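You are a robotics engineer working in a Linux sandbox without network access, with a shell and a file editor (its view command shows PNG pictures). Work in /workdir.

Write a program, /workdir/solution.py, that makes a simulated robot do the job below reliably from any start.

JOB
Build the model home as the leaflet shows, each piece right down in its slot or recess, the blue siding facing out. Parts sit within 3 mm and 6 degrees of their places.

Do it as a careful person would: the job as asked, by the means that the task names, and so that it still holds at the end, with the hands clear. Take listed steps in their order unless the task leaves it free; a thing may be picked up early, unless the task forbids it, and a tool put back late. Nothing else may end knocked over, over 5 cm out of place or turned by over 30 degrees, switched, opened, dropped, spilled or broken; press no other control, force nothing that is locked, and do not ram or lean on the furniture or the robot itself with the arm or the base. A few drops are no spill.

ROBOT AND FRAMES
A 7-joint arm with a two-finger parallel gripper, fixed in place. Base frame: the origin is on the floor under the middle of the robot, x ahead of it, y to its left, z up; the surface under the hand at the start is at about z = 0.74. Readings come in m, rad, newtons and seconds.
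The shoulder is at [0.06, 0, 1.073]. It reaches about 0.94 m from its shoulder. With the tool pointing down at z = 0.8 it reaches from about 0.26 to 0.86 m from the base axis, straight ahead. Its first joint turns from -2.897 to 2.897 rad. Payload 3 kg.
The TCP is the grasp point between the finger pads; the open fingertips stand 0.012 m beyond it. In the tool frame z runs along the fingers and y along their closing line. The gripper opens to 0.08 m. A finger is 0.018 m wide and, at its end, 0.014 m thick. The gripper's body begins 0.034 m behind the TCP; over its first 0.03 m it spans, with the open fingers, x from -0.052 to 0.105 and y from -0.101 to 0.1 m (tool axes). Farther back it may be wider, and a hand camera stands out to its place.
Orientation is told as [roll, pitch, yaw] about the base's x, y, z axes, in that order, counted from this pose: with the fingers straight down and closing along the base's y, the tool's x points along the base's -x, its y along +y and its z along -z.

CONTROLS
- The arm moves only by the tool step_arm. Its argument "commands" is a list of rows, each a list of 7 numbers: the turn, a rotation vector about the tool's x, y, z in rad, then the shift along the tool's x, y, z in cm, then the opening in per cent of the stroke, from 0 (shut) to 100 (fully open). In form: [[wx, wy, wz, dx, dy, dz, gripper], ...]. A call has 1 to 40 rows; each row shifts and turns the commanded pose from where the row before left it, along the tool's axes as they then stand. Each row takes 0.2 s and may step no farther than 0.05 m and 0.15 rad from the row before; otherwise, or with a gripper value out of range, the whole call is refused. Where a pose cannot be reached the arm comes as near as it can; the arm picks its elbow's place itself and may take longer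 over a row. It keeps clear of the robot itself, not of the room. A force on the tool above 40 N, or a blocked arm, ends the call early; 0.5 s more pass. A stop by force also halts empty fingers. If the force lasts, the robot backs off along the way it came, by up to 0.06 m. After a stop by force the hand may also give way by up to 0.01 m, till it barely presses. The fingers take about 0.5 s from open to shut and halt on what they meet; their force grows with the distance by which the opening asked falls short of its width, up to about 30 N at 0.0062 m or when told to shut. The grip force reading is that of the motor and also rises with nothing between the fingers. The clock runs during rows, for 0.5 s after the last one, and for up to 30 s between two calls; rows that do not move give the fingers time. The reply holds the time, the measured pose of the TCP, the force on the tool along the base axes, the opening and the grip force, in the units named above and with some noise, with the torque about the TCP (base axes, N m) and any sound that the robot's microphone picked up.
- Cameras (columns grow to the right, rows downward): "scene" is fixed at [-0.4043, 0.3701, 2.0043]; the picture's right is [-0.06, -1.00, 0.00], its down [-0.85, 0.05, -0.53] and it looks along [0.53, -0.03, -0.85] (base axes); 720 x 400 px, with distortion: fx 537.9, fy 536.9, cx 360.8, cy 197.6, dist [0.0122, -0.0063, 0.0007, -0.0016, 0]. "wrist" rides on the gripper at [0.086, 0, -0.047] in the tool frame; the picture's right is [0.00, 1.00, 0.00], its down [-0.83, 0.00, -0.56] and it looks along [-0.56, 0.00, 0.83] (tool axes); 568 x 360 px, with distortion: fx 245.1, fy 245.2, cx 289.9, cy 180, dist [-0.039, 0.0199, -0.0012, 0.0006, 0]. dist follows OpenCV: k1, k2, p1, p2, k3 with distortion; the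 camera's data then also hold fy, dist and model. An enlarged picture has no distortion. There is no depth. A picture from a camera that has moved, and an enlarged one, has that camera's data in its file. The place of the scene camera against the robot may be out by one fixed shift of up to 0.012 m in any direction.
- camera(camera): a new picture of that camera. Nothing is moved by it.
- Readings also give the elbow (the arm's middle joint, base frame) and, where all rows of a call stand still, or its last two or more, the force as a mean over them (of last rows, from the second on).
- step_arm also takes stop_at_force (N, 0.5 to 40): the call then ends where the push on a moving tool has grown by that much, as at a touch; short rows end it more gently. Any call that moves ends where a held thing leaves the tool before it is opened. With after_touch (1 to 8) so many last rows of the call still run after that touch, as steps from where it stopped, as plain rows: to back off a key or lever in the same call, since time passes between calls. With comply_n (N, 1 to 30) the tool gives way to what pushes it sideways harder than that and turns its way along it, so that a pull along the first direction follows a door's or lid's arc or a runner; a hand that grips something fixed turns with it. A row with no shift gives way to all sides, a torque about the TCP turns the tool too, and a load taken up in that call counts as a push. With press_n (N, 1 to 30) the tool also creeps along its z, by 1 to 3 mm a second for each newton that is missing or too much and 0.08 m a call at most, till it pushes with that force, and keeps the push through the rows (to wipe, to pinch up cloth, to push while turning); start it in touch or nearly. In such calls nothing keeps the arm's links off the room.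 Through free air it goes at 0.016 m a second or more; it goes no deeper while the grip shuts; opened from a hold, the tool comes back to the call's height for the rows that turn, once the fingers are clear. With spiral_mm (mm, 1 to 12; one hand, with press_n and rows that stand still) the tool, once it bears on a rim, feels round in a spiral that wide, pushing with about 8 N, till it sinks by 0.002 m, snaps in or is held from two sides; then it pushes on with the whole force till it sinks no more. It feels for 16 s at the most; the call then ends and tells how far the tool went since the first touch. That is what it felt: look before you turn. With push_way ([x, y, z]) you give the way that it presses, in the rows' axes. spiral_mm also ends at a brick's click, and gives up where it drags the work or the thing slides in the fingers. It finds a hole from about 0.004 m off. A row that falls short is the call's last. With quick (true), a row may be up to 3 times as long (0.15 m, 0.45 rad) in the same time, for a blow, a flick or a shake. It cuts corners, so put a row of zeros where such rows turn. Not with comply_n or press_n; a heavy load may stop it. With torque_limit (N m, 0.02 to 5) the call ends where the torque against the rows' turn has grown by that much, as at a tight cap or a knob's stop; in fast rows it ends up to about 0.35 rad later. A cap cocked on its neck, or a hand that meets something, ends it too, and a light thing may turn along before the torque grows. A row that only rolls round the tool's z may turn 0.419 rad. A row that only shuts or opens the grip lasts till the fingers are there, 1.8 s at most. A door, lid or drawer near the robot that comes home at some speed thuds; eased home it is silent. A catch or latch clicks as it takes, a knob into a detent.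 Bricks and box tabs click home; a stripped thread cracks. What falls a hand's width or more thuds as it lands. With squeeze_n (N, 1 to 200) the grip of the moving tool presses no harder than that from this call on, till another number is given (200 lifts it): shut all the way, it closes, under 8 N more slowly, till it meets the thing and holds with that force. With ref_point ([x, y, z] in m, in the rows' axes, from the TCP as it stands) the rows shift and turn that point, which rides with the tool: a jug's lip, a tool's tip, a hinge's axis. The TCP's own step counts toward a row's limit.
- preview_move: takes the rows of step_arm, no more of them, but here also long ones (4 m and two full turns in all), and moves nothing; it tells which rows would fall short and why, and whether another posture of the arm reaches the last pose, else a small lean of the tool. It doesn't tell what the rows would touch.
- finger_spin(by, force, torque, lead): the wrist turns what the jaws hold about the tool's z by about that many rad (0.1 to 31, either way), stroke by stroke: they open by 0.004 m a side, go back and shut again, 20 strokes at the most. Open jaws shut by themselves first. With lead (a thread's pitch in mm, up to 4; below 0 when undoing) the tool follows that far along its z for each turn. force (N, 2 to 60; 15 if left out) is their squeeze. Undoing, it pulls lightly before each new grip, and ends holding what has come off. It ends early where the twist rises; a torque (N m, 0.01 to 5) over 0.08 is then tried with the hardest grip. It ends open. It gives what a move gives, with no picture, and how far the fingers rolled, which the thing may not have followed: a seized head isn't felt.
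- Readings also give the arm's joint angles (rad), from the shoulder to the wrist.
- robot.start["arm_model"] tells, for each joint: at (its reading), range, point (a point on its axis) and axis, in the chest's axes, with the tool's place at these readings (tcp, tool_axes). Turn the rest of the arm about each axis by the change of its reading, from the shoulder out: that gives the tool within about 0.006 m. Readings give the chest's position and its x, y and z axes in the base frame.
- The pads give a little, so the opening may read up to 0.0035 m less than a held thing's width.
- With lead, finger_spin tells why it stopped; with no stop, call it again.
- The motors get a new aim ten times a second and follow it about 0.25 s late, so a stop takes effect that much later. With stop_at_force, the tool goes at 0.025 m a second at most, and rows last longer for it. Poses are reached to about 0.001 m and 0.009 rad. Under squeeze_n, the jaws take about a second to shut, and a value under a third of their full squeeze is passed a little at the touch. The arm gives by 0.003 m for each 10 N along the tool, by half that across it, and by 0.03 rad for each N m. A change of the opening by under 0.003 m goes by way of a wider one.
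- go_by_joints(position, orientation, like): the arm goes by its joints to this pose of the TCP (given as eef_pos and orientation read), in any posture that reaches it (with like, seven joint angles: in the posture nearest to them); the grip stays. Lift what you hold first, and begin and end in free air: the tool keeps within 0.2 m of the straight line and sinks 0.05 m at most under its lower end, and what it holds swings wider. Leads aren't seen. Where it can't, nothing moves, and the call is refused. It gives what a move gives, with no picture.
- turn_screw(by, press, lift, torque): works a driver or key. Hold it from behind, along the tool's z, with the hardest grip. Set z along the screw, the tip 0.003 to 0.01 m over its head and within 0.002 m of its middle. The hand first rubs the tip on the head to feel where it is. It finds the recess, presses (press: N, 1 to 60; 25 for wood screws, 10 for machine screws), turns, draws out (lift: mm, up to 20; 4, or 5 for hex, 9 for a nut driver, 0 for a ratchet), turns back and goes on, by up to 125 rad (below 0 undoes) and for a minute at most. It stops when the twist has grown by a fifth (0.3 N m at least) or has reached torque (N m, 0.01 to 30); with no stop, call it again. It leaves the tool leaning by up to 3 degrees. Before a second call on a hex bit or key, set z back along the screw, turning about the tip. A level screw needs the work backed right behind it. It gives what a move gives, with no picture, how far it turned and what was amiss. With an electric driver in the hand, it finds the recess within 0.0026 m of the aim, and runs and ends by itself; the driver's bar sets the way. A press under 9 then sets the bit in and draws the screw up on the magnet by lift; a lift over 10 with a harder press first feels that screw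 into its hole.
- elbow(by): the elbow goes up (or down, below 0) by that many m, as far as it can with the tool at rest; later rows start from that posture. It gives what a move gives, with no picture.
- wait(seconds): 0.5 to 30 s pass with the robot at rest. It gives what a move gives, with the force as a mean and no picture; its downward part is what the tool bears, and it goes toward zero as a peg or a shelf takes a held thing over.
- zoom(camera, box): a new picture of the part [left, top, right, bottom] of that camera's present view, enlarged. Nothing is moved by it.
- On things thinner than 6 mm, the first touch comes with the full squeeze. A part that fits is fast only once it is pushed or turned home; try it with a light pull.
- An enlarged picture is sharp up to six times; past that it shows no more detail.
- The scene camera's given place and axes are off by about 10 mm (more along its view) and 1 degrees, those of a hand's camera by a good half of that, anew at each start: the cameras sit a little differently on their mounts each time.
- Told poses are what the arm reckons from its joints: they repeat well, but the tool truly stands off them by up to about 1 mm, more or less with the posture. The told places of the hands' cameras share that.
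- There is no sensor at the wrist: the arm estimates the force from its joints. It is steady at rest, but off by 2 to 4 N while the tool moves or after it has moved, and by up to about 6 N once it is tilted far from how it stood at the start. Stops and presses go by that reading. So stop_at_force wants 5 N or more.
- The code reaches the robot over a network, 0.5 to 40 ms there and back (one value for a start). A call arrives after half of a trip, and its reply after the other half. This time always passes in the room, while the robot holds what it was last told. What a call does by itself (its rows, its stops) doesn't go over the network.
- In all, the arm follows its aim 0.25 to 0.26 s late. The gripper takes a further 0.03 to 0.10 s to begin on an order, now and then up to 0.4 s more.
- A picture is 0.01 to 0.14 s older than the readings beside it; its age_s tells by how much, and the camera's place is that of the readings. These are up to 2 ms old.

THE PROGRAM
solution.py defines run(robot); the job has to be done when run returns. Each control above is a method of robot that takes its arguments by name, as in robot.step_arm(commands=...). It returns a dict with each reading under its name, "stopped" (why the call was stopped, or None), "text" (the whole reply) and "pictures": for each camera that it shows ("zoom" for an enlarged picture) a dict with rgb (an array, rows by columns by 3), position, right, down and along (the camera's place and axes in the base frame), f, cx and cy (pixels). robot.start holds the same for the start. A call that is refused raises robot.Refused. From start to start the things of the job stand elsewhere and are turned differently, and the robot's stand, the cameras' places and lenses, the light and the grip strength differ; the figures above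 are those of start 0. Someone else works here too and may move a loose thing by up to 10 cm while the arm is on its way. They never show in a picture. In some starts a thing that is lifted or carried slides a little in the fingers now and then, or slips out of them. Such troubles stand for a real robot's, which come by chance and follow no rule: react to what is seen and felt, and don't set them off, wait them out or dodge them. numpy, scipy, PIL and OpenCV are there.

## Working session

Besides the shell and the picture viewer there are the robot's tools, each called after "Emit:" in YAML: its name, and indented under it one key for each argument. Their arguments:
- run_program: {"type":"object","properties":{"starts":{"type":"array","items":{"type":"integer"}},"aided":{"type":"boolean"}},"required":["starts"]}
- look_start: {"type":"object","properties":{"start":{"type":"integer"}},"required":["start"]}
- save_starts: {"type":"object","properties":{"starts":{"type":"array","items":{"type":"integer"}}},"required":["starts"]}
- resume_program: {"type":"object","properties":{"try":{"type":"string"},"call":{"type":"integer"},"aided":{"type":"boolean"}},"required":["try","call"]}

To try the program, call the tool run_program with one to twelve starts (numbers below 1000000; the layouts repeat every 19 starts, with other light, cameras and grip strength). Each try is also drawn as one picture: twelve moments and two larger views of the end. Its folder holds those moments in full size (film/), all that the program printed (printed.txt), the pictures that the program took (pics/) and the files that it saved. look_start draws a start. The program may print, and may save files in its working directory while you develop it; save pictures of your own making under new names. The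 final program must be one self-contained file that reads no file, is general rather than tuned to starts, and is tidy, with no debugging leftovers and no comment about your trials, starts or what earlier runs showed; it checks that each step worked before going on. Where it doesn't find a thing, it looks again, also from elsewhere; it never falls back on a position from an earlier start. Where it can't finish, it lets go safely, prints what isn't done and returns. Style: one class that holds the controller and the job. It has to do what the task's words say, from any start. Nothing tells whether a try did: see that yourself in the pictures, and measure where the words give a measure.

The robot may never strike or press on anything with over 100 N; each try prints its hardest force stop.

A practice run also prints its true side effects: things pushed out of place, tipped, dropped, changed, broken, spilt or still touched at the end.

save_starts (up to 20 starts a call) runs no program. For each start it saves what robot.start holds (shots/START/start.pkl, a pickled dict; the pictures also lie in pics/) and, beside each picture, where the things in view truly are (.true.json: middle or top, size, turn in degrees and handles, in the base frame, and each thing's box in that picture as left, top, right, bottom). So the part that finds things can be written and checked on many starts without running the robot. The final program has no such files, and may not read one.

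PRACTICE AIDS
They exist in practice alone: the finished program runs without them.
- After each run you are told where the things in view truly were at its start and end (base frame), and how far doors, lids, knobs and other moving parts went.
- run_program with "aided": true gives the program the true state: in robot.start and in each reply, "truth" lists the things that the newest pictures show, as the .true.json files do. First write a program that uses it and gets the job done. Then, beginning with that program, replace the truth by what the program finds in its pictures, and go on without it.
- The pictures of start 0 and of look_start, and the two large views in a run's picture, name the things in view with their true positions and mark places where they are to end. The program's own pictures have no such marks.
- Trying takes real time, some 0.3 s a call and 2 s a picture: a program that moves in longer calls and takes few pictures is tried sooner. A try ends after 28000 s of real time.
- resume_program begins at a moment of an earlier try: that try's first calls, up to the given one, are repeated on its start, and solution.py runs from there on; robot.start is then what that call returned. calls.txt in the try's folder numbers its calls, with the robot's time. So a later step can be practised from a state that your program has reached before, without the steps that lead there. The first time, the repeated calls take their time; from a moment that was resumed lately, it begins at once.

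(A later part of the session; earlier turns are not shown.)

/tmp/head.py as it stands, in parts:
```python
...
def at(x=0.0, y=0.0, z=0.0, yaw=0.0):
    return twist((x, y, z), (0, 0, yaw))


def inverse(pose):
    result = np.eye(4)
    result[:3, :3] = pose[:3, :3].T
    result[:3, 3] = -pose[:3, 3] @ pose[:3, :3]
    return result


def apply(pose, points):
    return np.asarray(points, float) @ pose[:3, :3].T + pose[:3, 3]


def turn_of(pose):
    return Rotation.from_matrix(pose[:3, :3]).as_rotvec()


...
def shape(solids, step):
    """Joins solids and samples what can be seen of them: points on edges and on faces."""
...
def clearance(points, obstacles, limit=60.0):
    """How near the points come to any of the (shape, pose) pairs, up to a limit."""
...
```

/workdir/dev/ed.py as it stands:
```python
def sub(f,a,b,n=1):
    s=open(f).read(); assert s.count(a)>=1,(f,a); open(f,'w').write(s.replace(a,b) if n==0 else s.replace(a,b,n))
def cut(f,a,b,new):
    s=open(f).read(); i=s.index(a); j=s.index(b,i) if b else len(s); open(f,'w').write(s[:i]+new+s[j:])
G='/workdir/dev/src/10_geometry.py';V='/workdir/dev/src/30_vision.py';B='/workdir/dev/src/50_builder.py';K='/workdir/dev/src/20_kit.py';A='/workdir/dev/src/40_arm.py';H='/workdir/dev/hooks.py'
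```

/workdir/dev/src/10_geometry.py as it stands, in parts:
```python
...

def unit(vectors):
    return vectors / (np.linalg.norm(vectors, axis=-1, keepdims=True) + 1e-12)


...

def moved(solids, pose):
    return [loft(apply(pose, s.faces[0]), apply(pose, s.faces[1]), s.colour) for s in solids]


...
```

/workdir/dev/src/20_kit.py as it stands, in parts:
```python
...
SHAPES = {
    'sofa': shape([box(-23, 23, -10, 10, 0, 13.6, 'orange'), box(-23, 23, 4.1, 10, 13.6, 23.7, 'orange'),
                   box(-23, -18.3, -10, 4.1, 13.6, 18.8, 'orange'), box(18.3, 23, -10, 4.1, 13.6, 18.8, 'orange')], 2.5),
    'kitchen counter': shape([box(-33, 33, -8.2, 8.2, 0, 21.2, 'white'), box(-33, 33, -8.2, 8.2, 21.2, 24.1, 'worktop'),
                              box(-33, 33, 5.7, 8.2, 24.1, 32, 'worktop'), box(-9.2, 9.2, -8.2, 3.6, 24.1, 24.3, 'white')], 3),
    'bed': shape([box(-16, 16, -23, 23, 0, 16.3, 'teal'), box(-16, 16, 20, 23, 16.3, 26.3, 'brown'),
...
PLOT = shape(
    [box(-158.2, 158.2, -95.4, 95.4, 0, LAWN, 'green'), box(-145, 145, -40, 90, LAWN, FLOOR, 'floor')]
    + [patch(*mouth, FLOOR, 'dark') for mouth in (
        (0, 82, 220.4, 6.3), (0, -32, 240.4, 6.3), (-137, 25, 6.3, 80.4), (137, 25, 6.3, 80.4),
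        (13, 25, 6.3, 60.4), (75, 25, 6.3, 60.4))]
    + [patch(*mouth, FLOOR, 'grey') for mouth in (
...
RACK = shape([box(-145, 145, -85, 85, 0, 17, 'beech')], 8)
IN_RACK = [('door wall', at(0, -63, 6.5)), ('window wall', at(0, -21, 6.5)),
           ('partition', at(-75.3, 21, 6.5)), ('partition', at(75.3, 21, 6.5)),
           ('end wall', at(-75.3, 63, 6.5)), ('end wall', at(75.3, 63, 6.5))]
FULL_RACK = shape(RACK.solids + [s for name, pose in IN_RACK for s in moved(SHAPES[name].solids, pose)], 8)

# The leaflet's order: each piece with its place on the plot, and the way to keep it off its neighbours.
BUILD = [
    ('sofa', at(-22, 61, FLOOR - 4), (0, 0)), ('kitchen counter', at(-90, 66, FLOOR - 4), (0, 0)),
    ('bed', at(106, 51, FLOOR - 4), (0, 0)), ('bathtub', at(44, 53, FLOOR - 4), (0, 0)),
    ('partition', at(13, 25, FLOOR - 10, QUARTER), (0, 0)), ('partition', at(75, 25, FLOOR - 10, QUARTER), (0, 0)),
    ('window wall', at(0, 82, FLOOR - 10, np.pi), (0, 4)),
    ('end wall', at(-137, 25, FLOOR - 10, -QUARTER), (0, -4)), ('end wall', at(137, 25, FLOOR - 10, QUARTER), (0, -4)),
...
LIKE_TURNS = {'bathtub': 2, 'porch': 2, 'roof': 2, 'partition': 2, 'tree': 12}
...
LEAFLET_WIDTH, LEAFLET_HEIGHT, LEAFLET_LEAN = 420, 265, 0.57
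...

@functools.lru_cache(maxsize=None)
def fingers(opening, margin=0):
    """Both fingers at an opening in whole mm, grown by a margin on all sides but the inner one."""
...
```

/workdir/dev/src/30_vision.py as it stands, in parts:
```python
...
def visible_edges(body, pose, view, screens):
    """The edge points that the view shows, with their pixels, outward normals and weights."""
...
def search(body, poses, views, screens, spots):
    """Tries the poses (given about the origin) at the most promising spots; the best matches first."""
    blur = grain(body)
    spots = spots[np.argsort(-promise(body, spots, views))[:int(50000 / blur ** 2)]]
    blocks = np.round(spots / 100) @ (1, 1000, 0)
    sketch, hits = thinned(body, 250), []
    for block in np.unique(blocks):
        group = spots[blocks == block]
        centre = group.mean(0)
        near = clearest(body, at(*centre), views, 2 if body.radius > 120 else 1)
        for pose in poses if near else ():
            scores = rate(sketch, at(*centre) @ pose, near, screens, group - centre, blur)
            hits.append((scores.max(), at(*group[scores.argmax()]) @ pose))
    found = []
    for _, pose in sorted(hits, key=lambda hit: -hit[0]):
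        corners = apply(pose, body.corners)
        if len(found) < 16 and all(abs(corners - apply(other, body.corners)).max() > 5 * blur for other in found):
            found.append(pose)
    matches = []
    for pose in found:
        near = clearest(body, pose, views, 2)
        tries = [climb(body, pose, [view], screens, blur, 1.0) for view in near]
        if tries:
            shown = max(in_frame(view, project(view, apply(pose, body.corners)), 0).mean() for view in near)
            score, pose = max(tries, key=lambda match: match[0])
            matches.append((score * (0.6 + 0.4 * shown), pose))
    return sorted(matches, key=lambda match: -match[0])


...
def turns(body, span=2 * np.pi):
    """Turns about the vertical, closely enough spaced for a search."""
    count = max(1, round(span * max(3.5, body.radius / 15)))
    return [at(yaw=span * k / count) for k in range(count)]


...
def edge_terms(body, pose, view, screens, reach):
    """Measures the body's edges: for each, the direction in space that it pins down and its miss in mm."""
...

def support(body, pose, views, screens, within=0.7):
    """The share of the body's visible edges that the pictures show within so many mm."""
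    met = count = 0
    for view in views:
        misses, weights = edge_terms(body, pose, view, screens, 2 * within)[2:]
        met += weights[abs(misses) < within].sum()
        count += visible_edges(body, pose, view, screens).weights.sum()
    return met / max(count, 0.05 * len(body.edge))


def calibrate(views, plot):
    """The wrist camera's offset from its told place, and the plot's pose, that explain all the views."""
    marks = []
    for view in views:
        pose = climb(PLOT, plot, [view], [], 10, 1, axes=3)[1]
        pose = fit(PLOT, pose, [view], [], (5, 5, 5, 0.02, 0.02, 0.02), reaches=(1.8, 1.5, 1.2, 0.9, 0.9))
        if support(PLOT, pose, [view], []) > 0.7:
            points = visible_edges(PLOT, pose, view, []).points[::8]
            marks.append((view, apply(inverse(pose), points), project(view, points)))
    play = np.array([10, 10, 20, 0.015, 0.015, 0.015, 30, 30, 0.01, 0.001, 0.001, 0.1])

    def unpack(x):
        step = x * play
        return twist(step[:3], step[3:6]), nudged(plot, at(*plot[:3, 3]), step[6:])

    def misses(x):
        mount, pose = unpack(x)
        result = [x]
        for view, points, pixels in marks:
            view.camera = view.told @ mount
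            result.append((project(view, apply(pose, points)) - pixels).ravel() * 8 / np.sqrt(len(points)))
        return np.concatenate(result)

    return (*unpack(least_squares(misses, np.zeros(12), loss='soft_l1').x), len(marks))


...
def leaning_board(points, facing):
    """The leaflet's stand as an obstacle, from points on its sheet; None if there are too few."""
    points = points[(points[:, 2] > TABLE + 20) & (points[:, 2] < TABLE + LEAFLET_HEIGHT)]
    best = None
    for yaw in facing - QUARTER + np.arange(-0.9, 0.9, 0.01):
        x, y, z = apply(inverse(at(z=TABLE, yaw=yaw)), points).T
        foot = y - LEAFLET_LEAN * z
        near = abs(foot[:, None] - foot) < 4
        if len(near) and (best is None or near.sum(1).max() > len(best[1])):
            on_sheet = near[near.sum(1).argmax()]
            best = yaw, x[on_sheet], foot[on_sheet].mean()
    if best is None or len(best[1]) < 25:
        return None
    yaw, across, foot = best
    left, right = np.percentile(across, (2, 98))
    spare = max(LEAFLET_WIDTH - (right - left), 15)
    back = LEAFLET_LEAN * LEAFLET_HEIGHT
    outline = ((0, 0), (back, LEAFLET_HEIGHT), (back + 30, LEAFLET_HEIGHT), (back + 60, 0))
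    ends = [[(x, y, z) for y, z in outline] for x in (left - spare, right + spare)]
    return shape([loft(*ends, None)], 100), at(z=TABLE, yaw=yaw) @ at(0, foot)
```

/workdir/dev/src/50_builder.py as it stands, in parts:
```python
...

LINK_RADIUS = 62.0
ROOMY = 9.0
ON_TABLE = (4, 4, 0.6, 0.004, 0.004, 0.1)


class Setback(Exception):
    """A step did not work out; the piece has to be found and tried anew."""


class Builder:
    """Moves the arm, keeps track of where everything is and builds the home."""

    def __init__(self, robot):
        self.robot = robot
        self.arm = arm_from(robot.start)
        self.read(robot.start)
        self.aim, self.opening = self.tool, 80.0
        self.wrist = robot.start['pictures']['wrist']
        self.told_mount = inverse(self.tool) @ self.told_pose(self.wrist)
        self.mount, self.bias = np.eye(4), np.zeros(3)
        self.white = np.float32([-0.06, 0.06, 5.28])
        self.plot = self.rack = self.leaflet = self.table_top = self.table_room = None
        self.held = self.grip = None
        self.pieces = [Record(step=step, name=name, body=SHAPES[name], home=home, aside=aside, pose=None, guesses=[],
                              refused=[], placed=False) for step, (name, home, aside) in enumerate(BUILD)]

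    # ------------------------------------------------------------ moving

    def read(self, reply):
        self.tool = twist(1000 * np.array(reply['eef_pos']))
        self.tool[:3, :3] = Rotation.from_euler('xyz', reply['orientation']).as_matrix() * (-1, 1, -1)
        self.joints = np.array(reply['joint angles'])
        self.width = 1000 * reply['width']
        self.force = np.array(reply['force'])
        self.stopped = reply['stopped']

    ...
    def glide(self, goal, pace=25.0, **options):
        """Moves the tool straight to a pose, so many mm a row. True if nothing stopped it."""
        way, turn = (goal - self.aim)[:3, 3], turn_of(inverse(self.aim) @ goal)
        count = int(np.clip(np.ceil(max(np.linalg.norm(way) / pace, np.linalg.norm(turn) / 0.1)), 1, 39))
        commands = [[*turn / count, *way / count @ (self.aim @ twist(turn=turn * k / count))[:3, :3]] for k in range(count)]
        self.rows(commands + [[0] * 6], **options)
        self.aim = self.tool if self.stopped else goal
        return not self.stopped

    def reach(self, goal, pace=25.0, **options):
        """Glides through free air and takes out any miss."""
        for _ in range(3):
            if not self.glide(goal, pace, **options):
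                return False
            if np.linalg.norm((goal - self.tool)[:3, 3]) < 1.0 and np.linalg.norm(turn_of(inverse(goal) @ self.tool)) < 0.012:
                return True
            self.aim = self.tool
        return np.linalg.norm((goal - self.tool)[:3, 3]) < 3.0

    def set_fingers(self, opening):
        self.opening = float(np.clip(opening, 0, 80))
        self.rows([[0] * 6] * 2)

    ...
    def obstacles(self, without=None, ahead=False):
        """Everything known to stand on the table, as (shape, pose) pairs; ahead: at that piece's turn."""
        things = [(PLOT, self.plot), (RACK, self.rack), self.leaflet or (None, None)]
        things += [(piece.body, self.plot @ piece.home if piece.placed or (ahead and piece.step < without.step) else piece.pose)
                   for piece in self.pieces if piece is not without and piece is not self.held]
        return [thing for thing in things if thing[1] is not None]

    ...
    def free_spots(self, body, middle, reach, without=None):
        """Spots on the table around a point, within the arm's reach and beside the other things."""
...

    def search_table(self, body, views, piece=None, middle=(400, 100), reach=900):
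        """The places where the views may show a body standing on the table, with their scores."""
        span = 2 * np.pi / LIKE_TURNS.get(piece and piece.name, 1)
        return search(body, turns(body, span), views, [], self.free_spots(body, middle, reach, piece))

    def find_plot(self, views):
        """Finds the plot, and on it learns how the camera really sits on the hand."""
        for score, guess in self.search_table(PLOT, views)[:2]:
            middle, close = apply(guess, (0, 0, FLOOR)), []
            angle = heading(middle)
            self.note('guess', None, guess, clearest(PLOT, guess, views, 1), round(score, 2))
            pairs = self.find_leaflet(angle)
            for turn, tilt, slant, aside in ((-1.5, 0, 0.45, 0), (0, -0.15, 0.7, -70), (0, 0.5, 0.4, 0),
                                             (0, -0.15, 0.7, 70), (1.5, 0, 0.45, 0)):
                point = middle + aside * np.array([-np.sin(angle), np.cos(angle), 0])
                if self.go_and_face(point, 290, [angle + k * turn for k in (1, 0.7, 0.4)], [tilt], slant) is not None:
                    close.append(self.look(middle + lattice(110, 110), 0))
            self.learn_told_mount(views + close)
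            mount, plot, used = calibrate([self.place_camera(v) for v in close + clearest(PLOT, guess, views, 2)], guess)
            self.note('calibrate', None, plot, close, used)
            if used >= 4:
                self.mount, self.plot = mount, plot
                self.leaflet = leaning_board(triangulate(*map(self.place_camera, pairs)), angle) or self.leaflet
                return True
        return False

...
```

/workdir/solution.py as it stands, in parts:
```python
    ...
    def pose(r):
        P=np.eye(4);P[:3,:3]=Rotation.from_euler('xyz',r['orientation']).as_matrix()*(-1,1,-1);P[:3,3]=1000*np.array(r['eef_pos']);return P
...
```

View /workdir/dev/a.jpg

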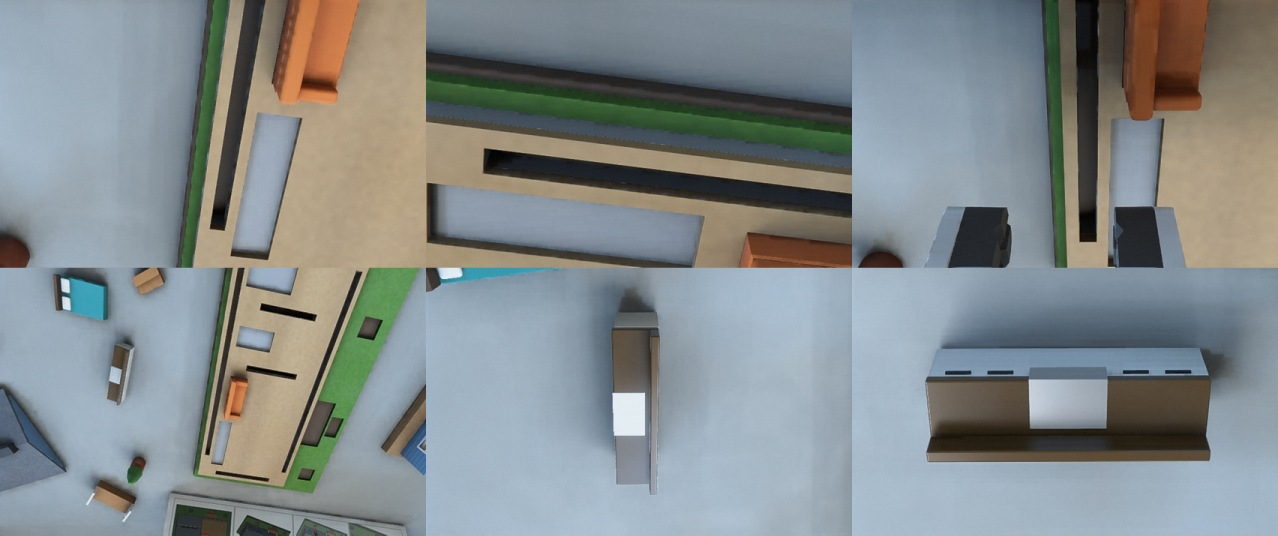

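```bash
cd /workdir; python3 - <<'EOF'
import re,glob,collections,numpy as np
D=collections.defaultdict(dict)
for f in sorted(glob.glob('runs/01[01]_*/notes.txt')):
    run=f.split('/')[1][-2:];first=False
    for l in open(f):
        if ' grasp ' in l: first=True
        m=re.search(r'held ([a-z ]+) ([0-9.]+) .*slid \[(.*?)\] \[(.*?)\]',l)
        if m and first:
            first=False;D[m[1]].setdefault(run,(float(m[2]),np.array(m[3].split(),float),np.array(m[4].split(),float)))
runs=sorted({r for v in D.values() for r in v})
for k,nm in ((1,'y'),(0,'x'),(2,'z')):
    print(nm.ljust(8),*[r.rjust(4) for r in runs])
    for n,v in D.items(): print(n[:8].ljust(8),*[('%4.1f'%v[r][1][k] if r in v else '    ') for r in runs])
print('yaw')
for n,v in D.items(): print(n[:8].ljust(8),*[('%4.0f'%v[r][2][2] if r in v else '    ') for r in runs])
print('share')
for n,v in D.items(): print(n[:8].ljust(8),*[('%4.0f'%(100*v[r][0]) if r in v else '    ') for r in runs])
EOF
grep -h "calibrate" runs/01[01]_*/notes.txt | cut -c1-90
```

```text
y          42   46   57   58   59   60   62   64   65   71   72   73   74   75
sofa      0.1  0.4  0.3  0.3  0.1 -0.2  0.1 -0.6  0.1 -0.5  0.1  0.0 -0.5  0.1
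kitchen  -0.2       0.5  0.4  0.0 -0.1      -0.4  0.4 -0.2       0.3 -0.4  0.1
bed       0.0       0.4  0.4  0.3 -0.2  0.0 -0.3  0.1 -0.3           -0.1  0.2
bathtub  -0.0       0.5       0.2 -0.3  0.1 -0.4  0.1 -0.3                 0.1
partitio -0.0       0.6       0.1 -0.3      -0.4  0.0 -0.2                    
window w -0.1       0.5       0.1 -0.3      -0.2  0.0 -0.4                    
end wall -0.2       0.4       0.2 -0.2            0.1 -0.1                    
door wal -0.1       0.6           -0.4           -0.4 -0.1                    
roof     -0.0       0.5            0.0           -0.0 -0.3                    
porch    -0.0       0.4           -0.3            0.0 -0.4                    
steps     0.0       0.1           -0.1            0.2 -0.1                    
tree      0.1       0.4       0.2 -0.3            0.0 -0.2                    
x          42   46   57   58   59   60   62   64   65   71   72   73   74   75
sofa     -0.2 -0.2 -0.8 -0.1 -0.1 -0.2 -0.0  0.1 -0.3  0.0 -1.4 -1.0  0.3 -0.9
kitchen  -0.1       0.2 -0.5  0.1 -0.4      -0.3 -1.6  0.3      -0.4 -1.5 -0.7
bed      -0.1      -0.6  0.3  0.4 -0.4 -1.3  0.2 -1.0  0.6            0.1  0.3
bathtub  -0.2      -1.3       0.7 -0.0 -0.2  0.4 -0.4  0.4                 0.2
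partitio  0.1       0.1       0.2 -0.0      -0.5 -0.4  1.0                    
window w  0.0      -0.0      -0.0  0.0       0.0 -0.0  0.0                    
end wall  0.3      -0.3       0.3  0.4           -0.6  0.6                    
door wal -0.0       0.2           -0.0            0.1  0.0                    
roof     -0.4      -0.2           -0.0            0.2  0.1                    
porch    -0.2      -0.8            0.0           -0.0  0.5                    
steps    -0.3      -2.3           -0.1           -0.4 -1.0                    
tree      0.2       0.5       0.1  0.6            0.1 -0.0                    
z          42   46   57   58   59   60   62   64   65   71   72   73   74   75
sofa     -0.2 -0.2  0.8 -0.6  0.3 -0.3 -0.2  0.3  0.1 -0.4  1.3  0.1 -0.6  0.1
kitchen  -0.1      -0.1 -1.4 -0.1 -0.3       0.4  0.6 -0.7      -0.1  1.1  0.1
bed      -0.2       0.7 -0.8 -0.3  0.7  0.9  0.3  0.6 -0.5            0.3 -0.2
bathtub   0.2       1.0      -0.5  0.3  0.3  0.2 -0.1 -0.1                 0.1
partitio  0.1      -0.2      -1.1 -0.8      -0.1 -1.1 -0.8                    
window w -0.9      -1.1      -0.9 -0.8      -0.4 -0.3 -0.6                    
end wall -0.7      -0.7      -0.7 -0.4           -0.6 -0.7                    
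door wal -0.6      -1.1           -0.7           -0.6 -1.2                    
roof      0.1      -0.1            0.1            0.4 -0.1                    
porch    -0.5       0.3           -0.2            0.3 -0.5                    
steps    -0.0       1.6            0.8            0.0  0.2                    
tree      0.4      -0.3      -0.1 -0.7            0.0  0.0                    
yaw
sofa       -0    0   -1   -3    2    5   -0    1   -0    4   -1    3   -1    0
kitchen    -0        -3   -5   -2   -2         3    3    4        -2    4   -9
bed         1        -0    2   -0    4   -2   -0    1    2             -1   -2
bathtub     1         1         1   -1   -0   -0    0   -0                  -1
partitio    1         4         3   -1        -2    3   -2                    
window w   -2         2         3    2        -1   -0    4                    
end wall    1         3         5    0              3    2                    
door wal    1         4             -0              0    1                    
roof        1         4             -4              1    1                    
porch       0         0             -2              1    2                    
steps       3        -0             -1              0    1                    
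tree       -5         4         0   -2              0    0                    
share
sofa       87   74   75   88   86   83   82   82   60   87   89   82   64   94
kitchen    88        84   92   99   90        94   93   92        91   77   96
bed        83        90   54   81   71   96   92   90   79             81   89
bathtub    80        84        70   75   88   80   73   96                  80
partitio   95        94       100  100        97   98   98                    
window w  100       100        99   99        99   99   92                    
end wall   98        99        98   99             93   99                    
door wal   97       100            100            100  100                    
roof       94        96             36             98   92                    
porch      93        87             82             83   80                    
steps      98        91             98             65   96                    
tree       97       100        96   98            100   97                    
#36 t40 calibrate plot 7 vs truth [ 1.   0.2 -2.3] yaw -0.7 tilt 0
#36 t42 calibrate plot 6 vs truth [0.4 0.3 2.4] yaw 0.3 tilt 0
#37 t42 calibrate plot 6 vs truth [1. 1. 1.] yaw 0.0 tilt 0
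#37 t41 calibrate plot 7 vs truth [-0.2 -0.3  0. ] yaw -0.1 tilt 0
#37 t41 calibrate plot 7 vs truth [ 0.4  0.4 -0.1] yaw -0.6 tilt 0
#36 t40 calibrate plot 6 vs truth [-0.5 -1.  -1.5] yaw -0.2 tilt 0
#31 t38 calibrate plot 5 vs truth [-0.3  0.3 -0.5] yaw -0.0 tilt 0
#34 t40 calibrate plot 7 vs truth [-0.1 -0.3  0.3] yaw 0.1 tilt 0
#35 t38 calibrate plot 5 vs truth [-0.3  0.5  0.4] yaw 0.0 tilt 0
#35 t41 calibrate plot 6 vs truth [-0.1 -0.3  1. ] yaw -0.2 tilt 0
#32 t35 calibrate plot 6 vs truth [ 0.5  0.5 -4.6] yaw 0.1 tilt 0
#37 t40 calibrate plot 6 vs truth [-0.  -0.2  0.2] yaw -0.1 tilt 0
```

```bash
cd /workdir; cp -r dev/src dev/src_011; python3 - <<'EOF'
exec(open('dev/ed.py').read())
# kit: composite shapes
sub(K,"FULL_RACK = shape(RACK.solids + [s for name, pose in IN_RACK for s in moved(SHAPES[name].solids, pose)], 8)\n","")
sub(K,'''@functools.lru_cache(maxsize=None)
def fingers(''','''def assembled(base, parts, step):
    """One shape of a base and the (shape, pose) pairs that stand on it."""
    return shape(base.solids + [solid for body, pose in parts for solid in moved(body.solids, pose)], step)


@functools.lru_cache(maxsize=None)
def fingers(''')
sub(G,'''def moved(solids''','''def foot(body):
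    """The corners that a body stands on."""
    return body.corners[body.corners[:, 2] < 0.1]


def moved(solids''')
sub(G,'''def unit(''','''def levelled(pose):
    return at(*pose[:3, 3], np.arctan2(pose[1, 0], pose[0, 0]))


def apart(points, first, second):
    """How far the points move at most from one pose to another."""
    return np.linalg.norm(apply(first, points) - apply(second, points), axis=-1).max()


def unit(''')
sub(V,"        foot = y - LEAFLET_LEAN * z\n        near = abs(foot[:, None] - foot) < 4","        base = y - LEAFLET_LEAN * z\n        near = abs(base[:, None] - base) < 4")
sub(V,"foot[on_sheet].mean()","base[on_sheet].mean()")
sub(V,"yaw, across, foot = best","yaw, across, base = best")
sub(V,"@ at(0, foot)","@ at(0, base)")
cut(V,"def support(","def calibrate(",'''def support(body, pose, views, screens, within=0.7, least=None):
    """The share of the body's visible edges that the pictures show within so many mm.

    Where fewer edge points than the least are in sight, the share is counted against that number.
    """
    met = count = 0
    for view in views:
        misses, weights = edge_terms(body, pose, view, screens, 2 * within)[2:]
        met += weights[abs(misses) < within].sum()
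        count += visible_edges(body, pose, view, screens).weights.sum()
    return met / max(count, least or 0.05 * len(body.edge))


''')
sub(V,'''        corners = apply(pose, body.corners)
        if len(found) < 16 and all(abs(corners - apply(other, body.corners)).max() > 5 * blur for other in found):''','''        if len(found) < 16 and all(apart(body.corners, pose, other) > 5 * blur for other in found):''')

cut(B,"LINK_RADIUS = 62.0","class Builder:",'''LINK_RADIUS = 62.0
ROOMY = 9.0
SURE, LIKELY = 1.4, 1.1

# The doubt in a pose's three shifts and three turns.
ON_TABLE = (4, 4, 0.6, 0.004, 0.004, 0.1)
AS_EXAMINED = (1, 1, 0.1, 0.002, 0.002, 0.02)
AS_SIGHTED = (1, 1, 0.6, 0.0015, 0.0015, 0.005)
IN_FINGERS = (0.8, 0.7, 2.5, 0.004, 0.04, 0.006)
ANYHOW = (2, 2, 2, 0.06, 0.06, 0.05)

# Where to feel for an opening, along and across the finger pads.
FEELERS = ((0, 0), (1.4, 0), (-1.4, 0), (0, 1.2), (0, -1.2), (2.8, 0), (-2.8, 0),
           (1.4, 1.2), (-1.4, -1.2), (1.4, -1.2), (-1.4, 1.2), (4.2, 0), (-4.2, 0))


class Setback(Exception):
    """A step did not work out and has to be tried anew."""


class Impasse(Exception):
    """The job cannot be finished."""


''')
cut(B,"        self.plot = self.rack =","    # ------------------------------------------------------------ moving",'''        self.plot = self.rack = self.leaflet = self.table_top = self.table_room = None
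        self.house = PLOT
        self.held = self.grip = self.grip_seen = self.held_width = None
        self.pieces = [Record(step=step, name=name, body=SHAPES[name], home=home, aside=aside, slot=None, pose=None,
                              guesses=[], refused=[], placed=False) for step, (name, home, aside) in enumerate(BUILD)]
        for name, slot in IN_RACK:
            next(piece for piece in self.pieces if piece.name == name and piece.slot is None).slot = slot

''')
sub(B,'''        self.aim = self.tool if self.stopped else goal
        return not self.stopped

    def reach(''','''        if not self.stopped:
            self.aim = goal
        elif options and np.linalg.norm(turn) < 0.02:
            self.aim = at(*unit(way) * (unit(way) @ (self.tool - goal)[:3, 3])) @ goal
        else:
            self.aim = self.tool
        return not self.stopped

    def reach(''')
cut(B,"    def reach(","    def set_fingers(",'''    def reach(self, goal, pace=25.0):
        """Glides through free air and takes out any miss beyond the arm's own coarseness."""
        for _ in range(3):
            if not self.glide(goal, pace):
                return False
            miss = (goal - self.tool)[:3, 3]
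            if np.hypot(*miss[:2]) < 1.0 and abs(miss[2]) < 1.5 and np.linalg.norm(turn_of(inverse(goal) @ self.tool)) < 0.012:
                return True
            self.aim = self.tool
        return np.linalg.norm(miss) < 3.0

''')
cut(B,"    def search_table(","    def find_plot(",'''    def search_table(self, body, views, piece=None, middle=(400, 100), reach=900, ignored=None):
        """The places where the views may show a body standing clear on the table, with their scores."""
        others = [thing for thing in self.obstacles(piece) if ignored is None or thing[0] not in ignored]
        fixtures = [thing for thing in others if thing[0] is PLOT or thing[0] is RACK]
        span = 2 * np.pi / LIKE_TURNS.get(piece and piece.name, 1)
        matches = search(body, turns(body, span), views, [], self.free_spots(body, middle, reach, others))
        return [(score, pose) for score, pose in matches if clearance(apply(pose, body.hull), fixtures) > -2]

''')
EOF
sed -n '/def free_spots/,/def learn_told/p' dev/src/50_builder.py
```

```text
    def free_spots(self, body, middle, reach, without=None):
        """Spots on the table around a point, within the arm's reach and beside the other things."""
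        spots = np.array([*middle[:2], TABLE]) + lattice(reach, 1.5 * grain(body))
        spots = spots[charted(self.table_top, spots) & (np.linalg.norm((spots - SHOULDER)[:, :2], axis=1) < 980)]
        for other, pose in self.obstacles(without):
            local = apply(inverse(pose), spots)[:, :2]
            spots = spots[~((local > other.low[:2] - 5) & (local < other.high[:2] + 5)).all(1)]
        return spots

    def search_table(self, body, views, piece=None, middle=(400, 100), reach=900, ignored=None):
        """The places where the views may show a body standing clear on the table, with their scores."""
        others = [thing for thing in self.obstacles(piece) if ignored is None or thing[0] not in ignored]
        fixtures = [thing for thing in others if thing[0] is PLOT or thing[0] is RACK]
        span = 2 * np.pi / LIKE_TURNS.get(piece and piece.name, 1)
        matches = search(body, turns(body, span), views, [], self.free_spots(body, middle, reach, others))
        return [(score, pose) for score, pose in matches if clearance(apply(pose, body.hull), fixtures) > -2]

    def find_plot(self, views):
        """Finds the plot, and on it learns how the camera really sits on the hand."""
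        for score, guess in self.search_table(PLOT, views)[:2]:
            middle, close = apply(guess, (0, 0, FLOOR)), []
            angle = heading(middle)
            self.note('guess', None, guess, clearest(PLOT, guess, views, 1), round(score, 2))
            pairs = self.find_leaflet(angle)
            for turn, tilt, slant, aside in ((-1.5, 0, 0.45, 0), (0, -0.15, 0.7, -70), (0, 0.5, 0.4, 0),
                                             (0, -0.15, 0.7, 70), (1.5, 0, 0.45, 0)):
                point = middle + aside * np.array([-np.sin(angle), np.cos(angle), 0])
                if self.go_and_face(point, 290, [angle + k * turn for k in (1, 0.7, 0.4)], [tilt], slant) is not None:
                    close.append(self.look(middle + lattice(110, 110), 0))
            self.learn_told_mount(views + close)
            mount, plot, used = calibrate([self.place_camera(v) for v in close + clearest(PLOT, guess, views, 2)], guess)
            self.note('calibrate', None, plot, close, used)
            if used >= 4:
                self.mount, self.plot = mount, plot
                self.leaflet = leaning_board(triangulate(*map(self.place_camera, pairs)), angle) or self.leaflet
                return True
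        return False

    def learn_told_mount(self, views):
```

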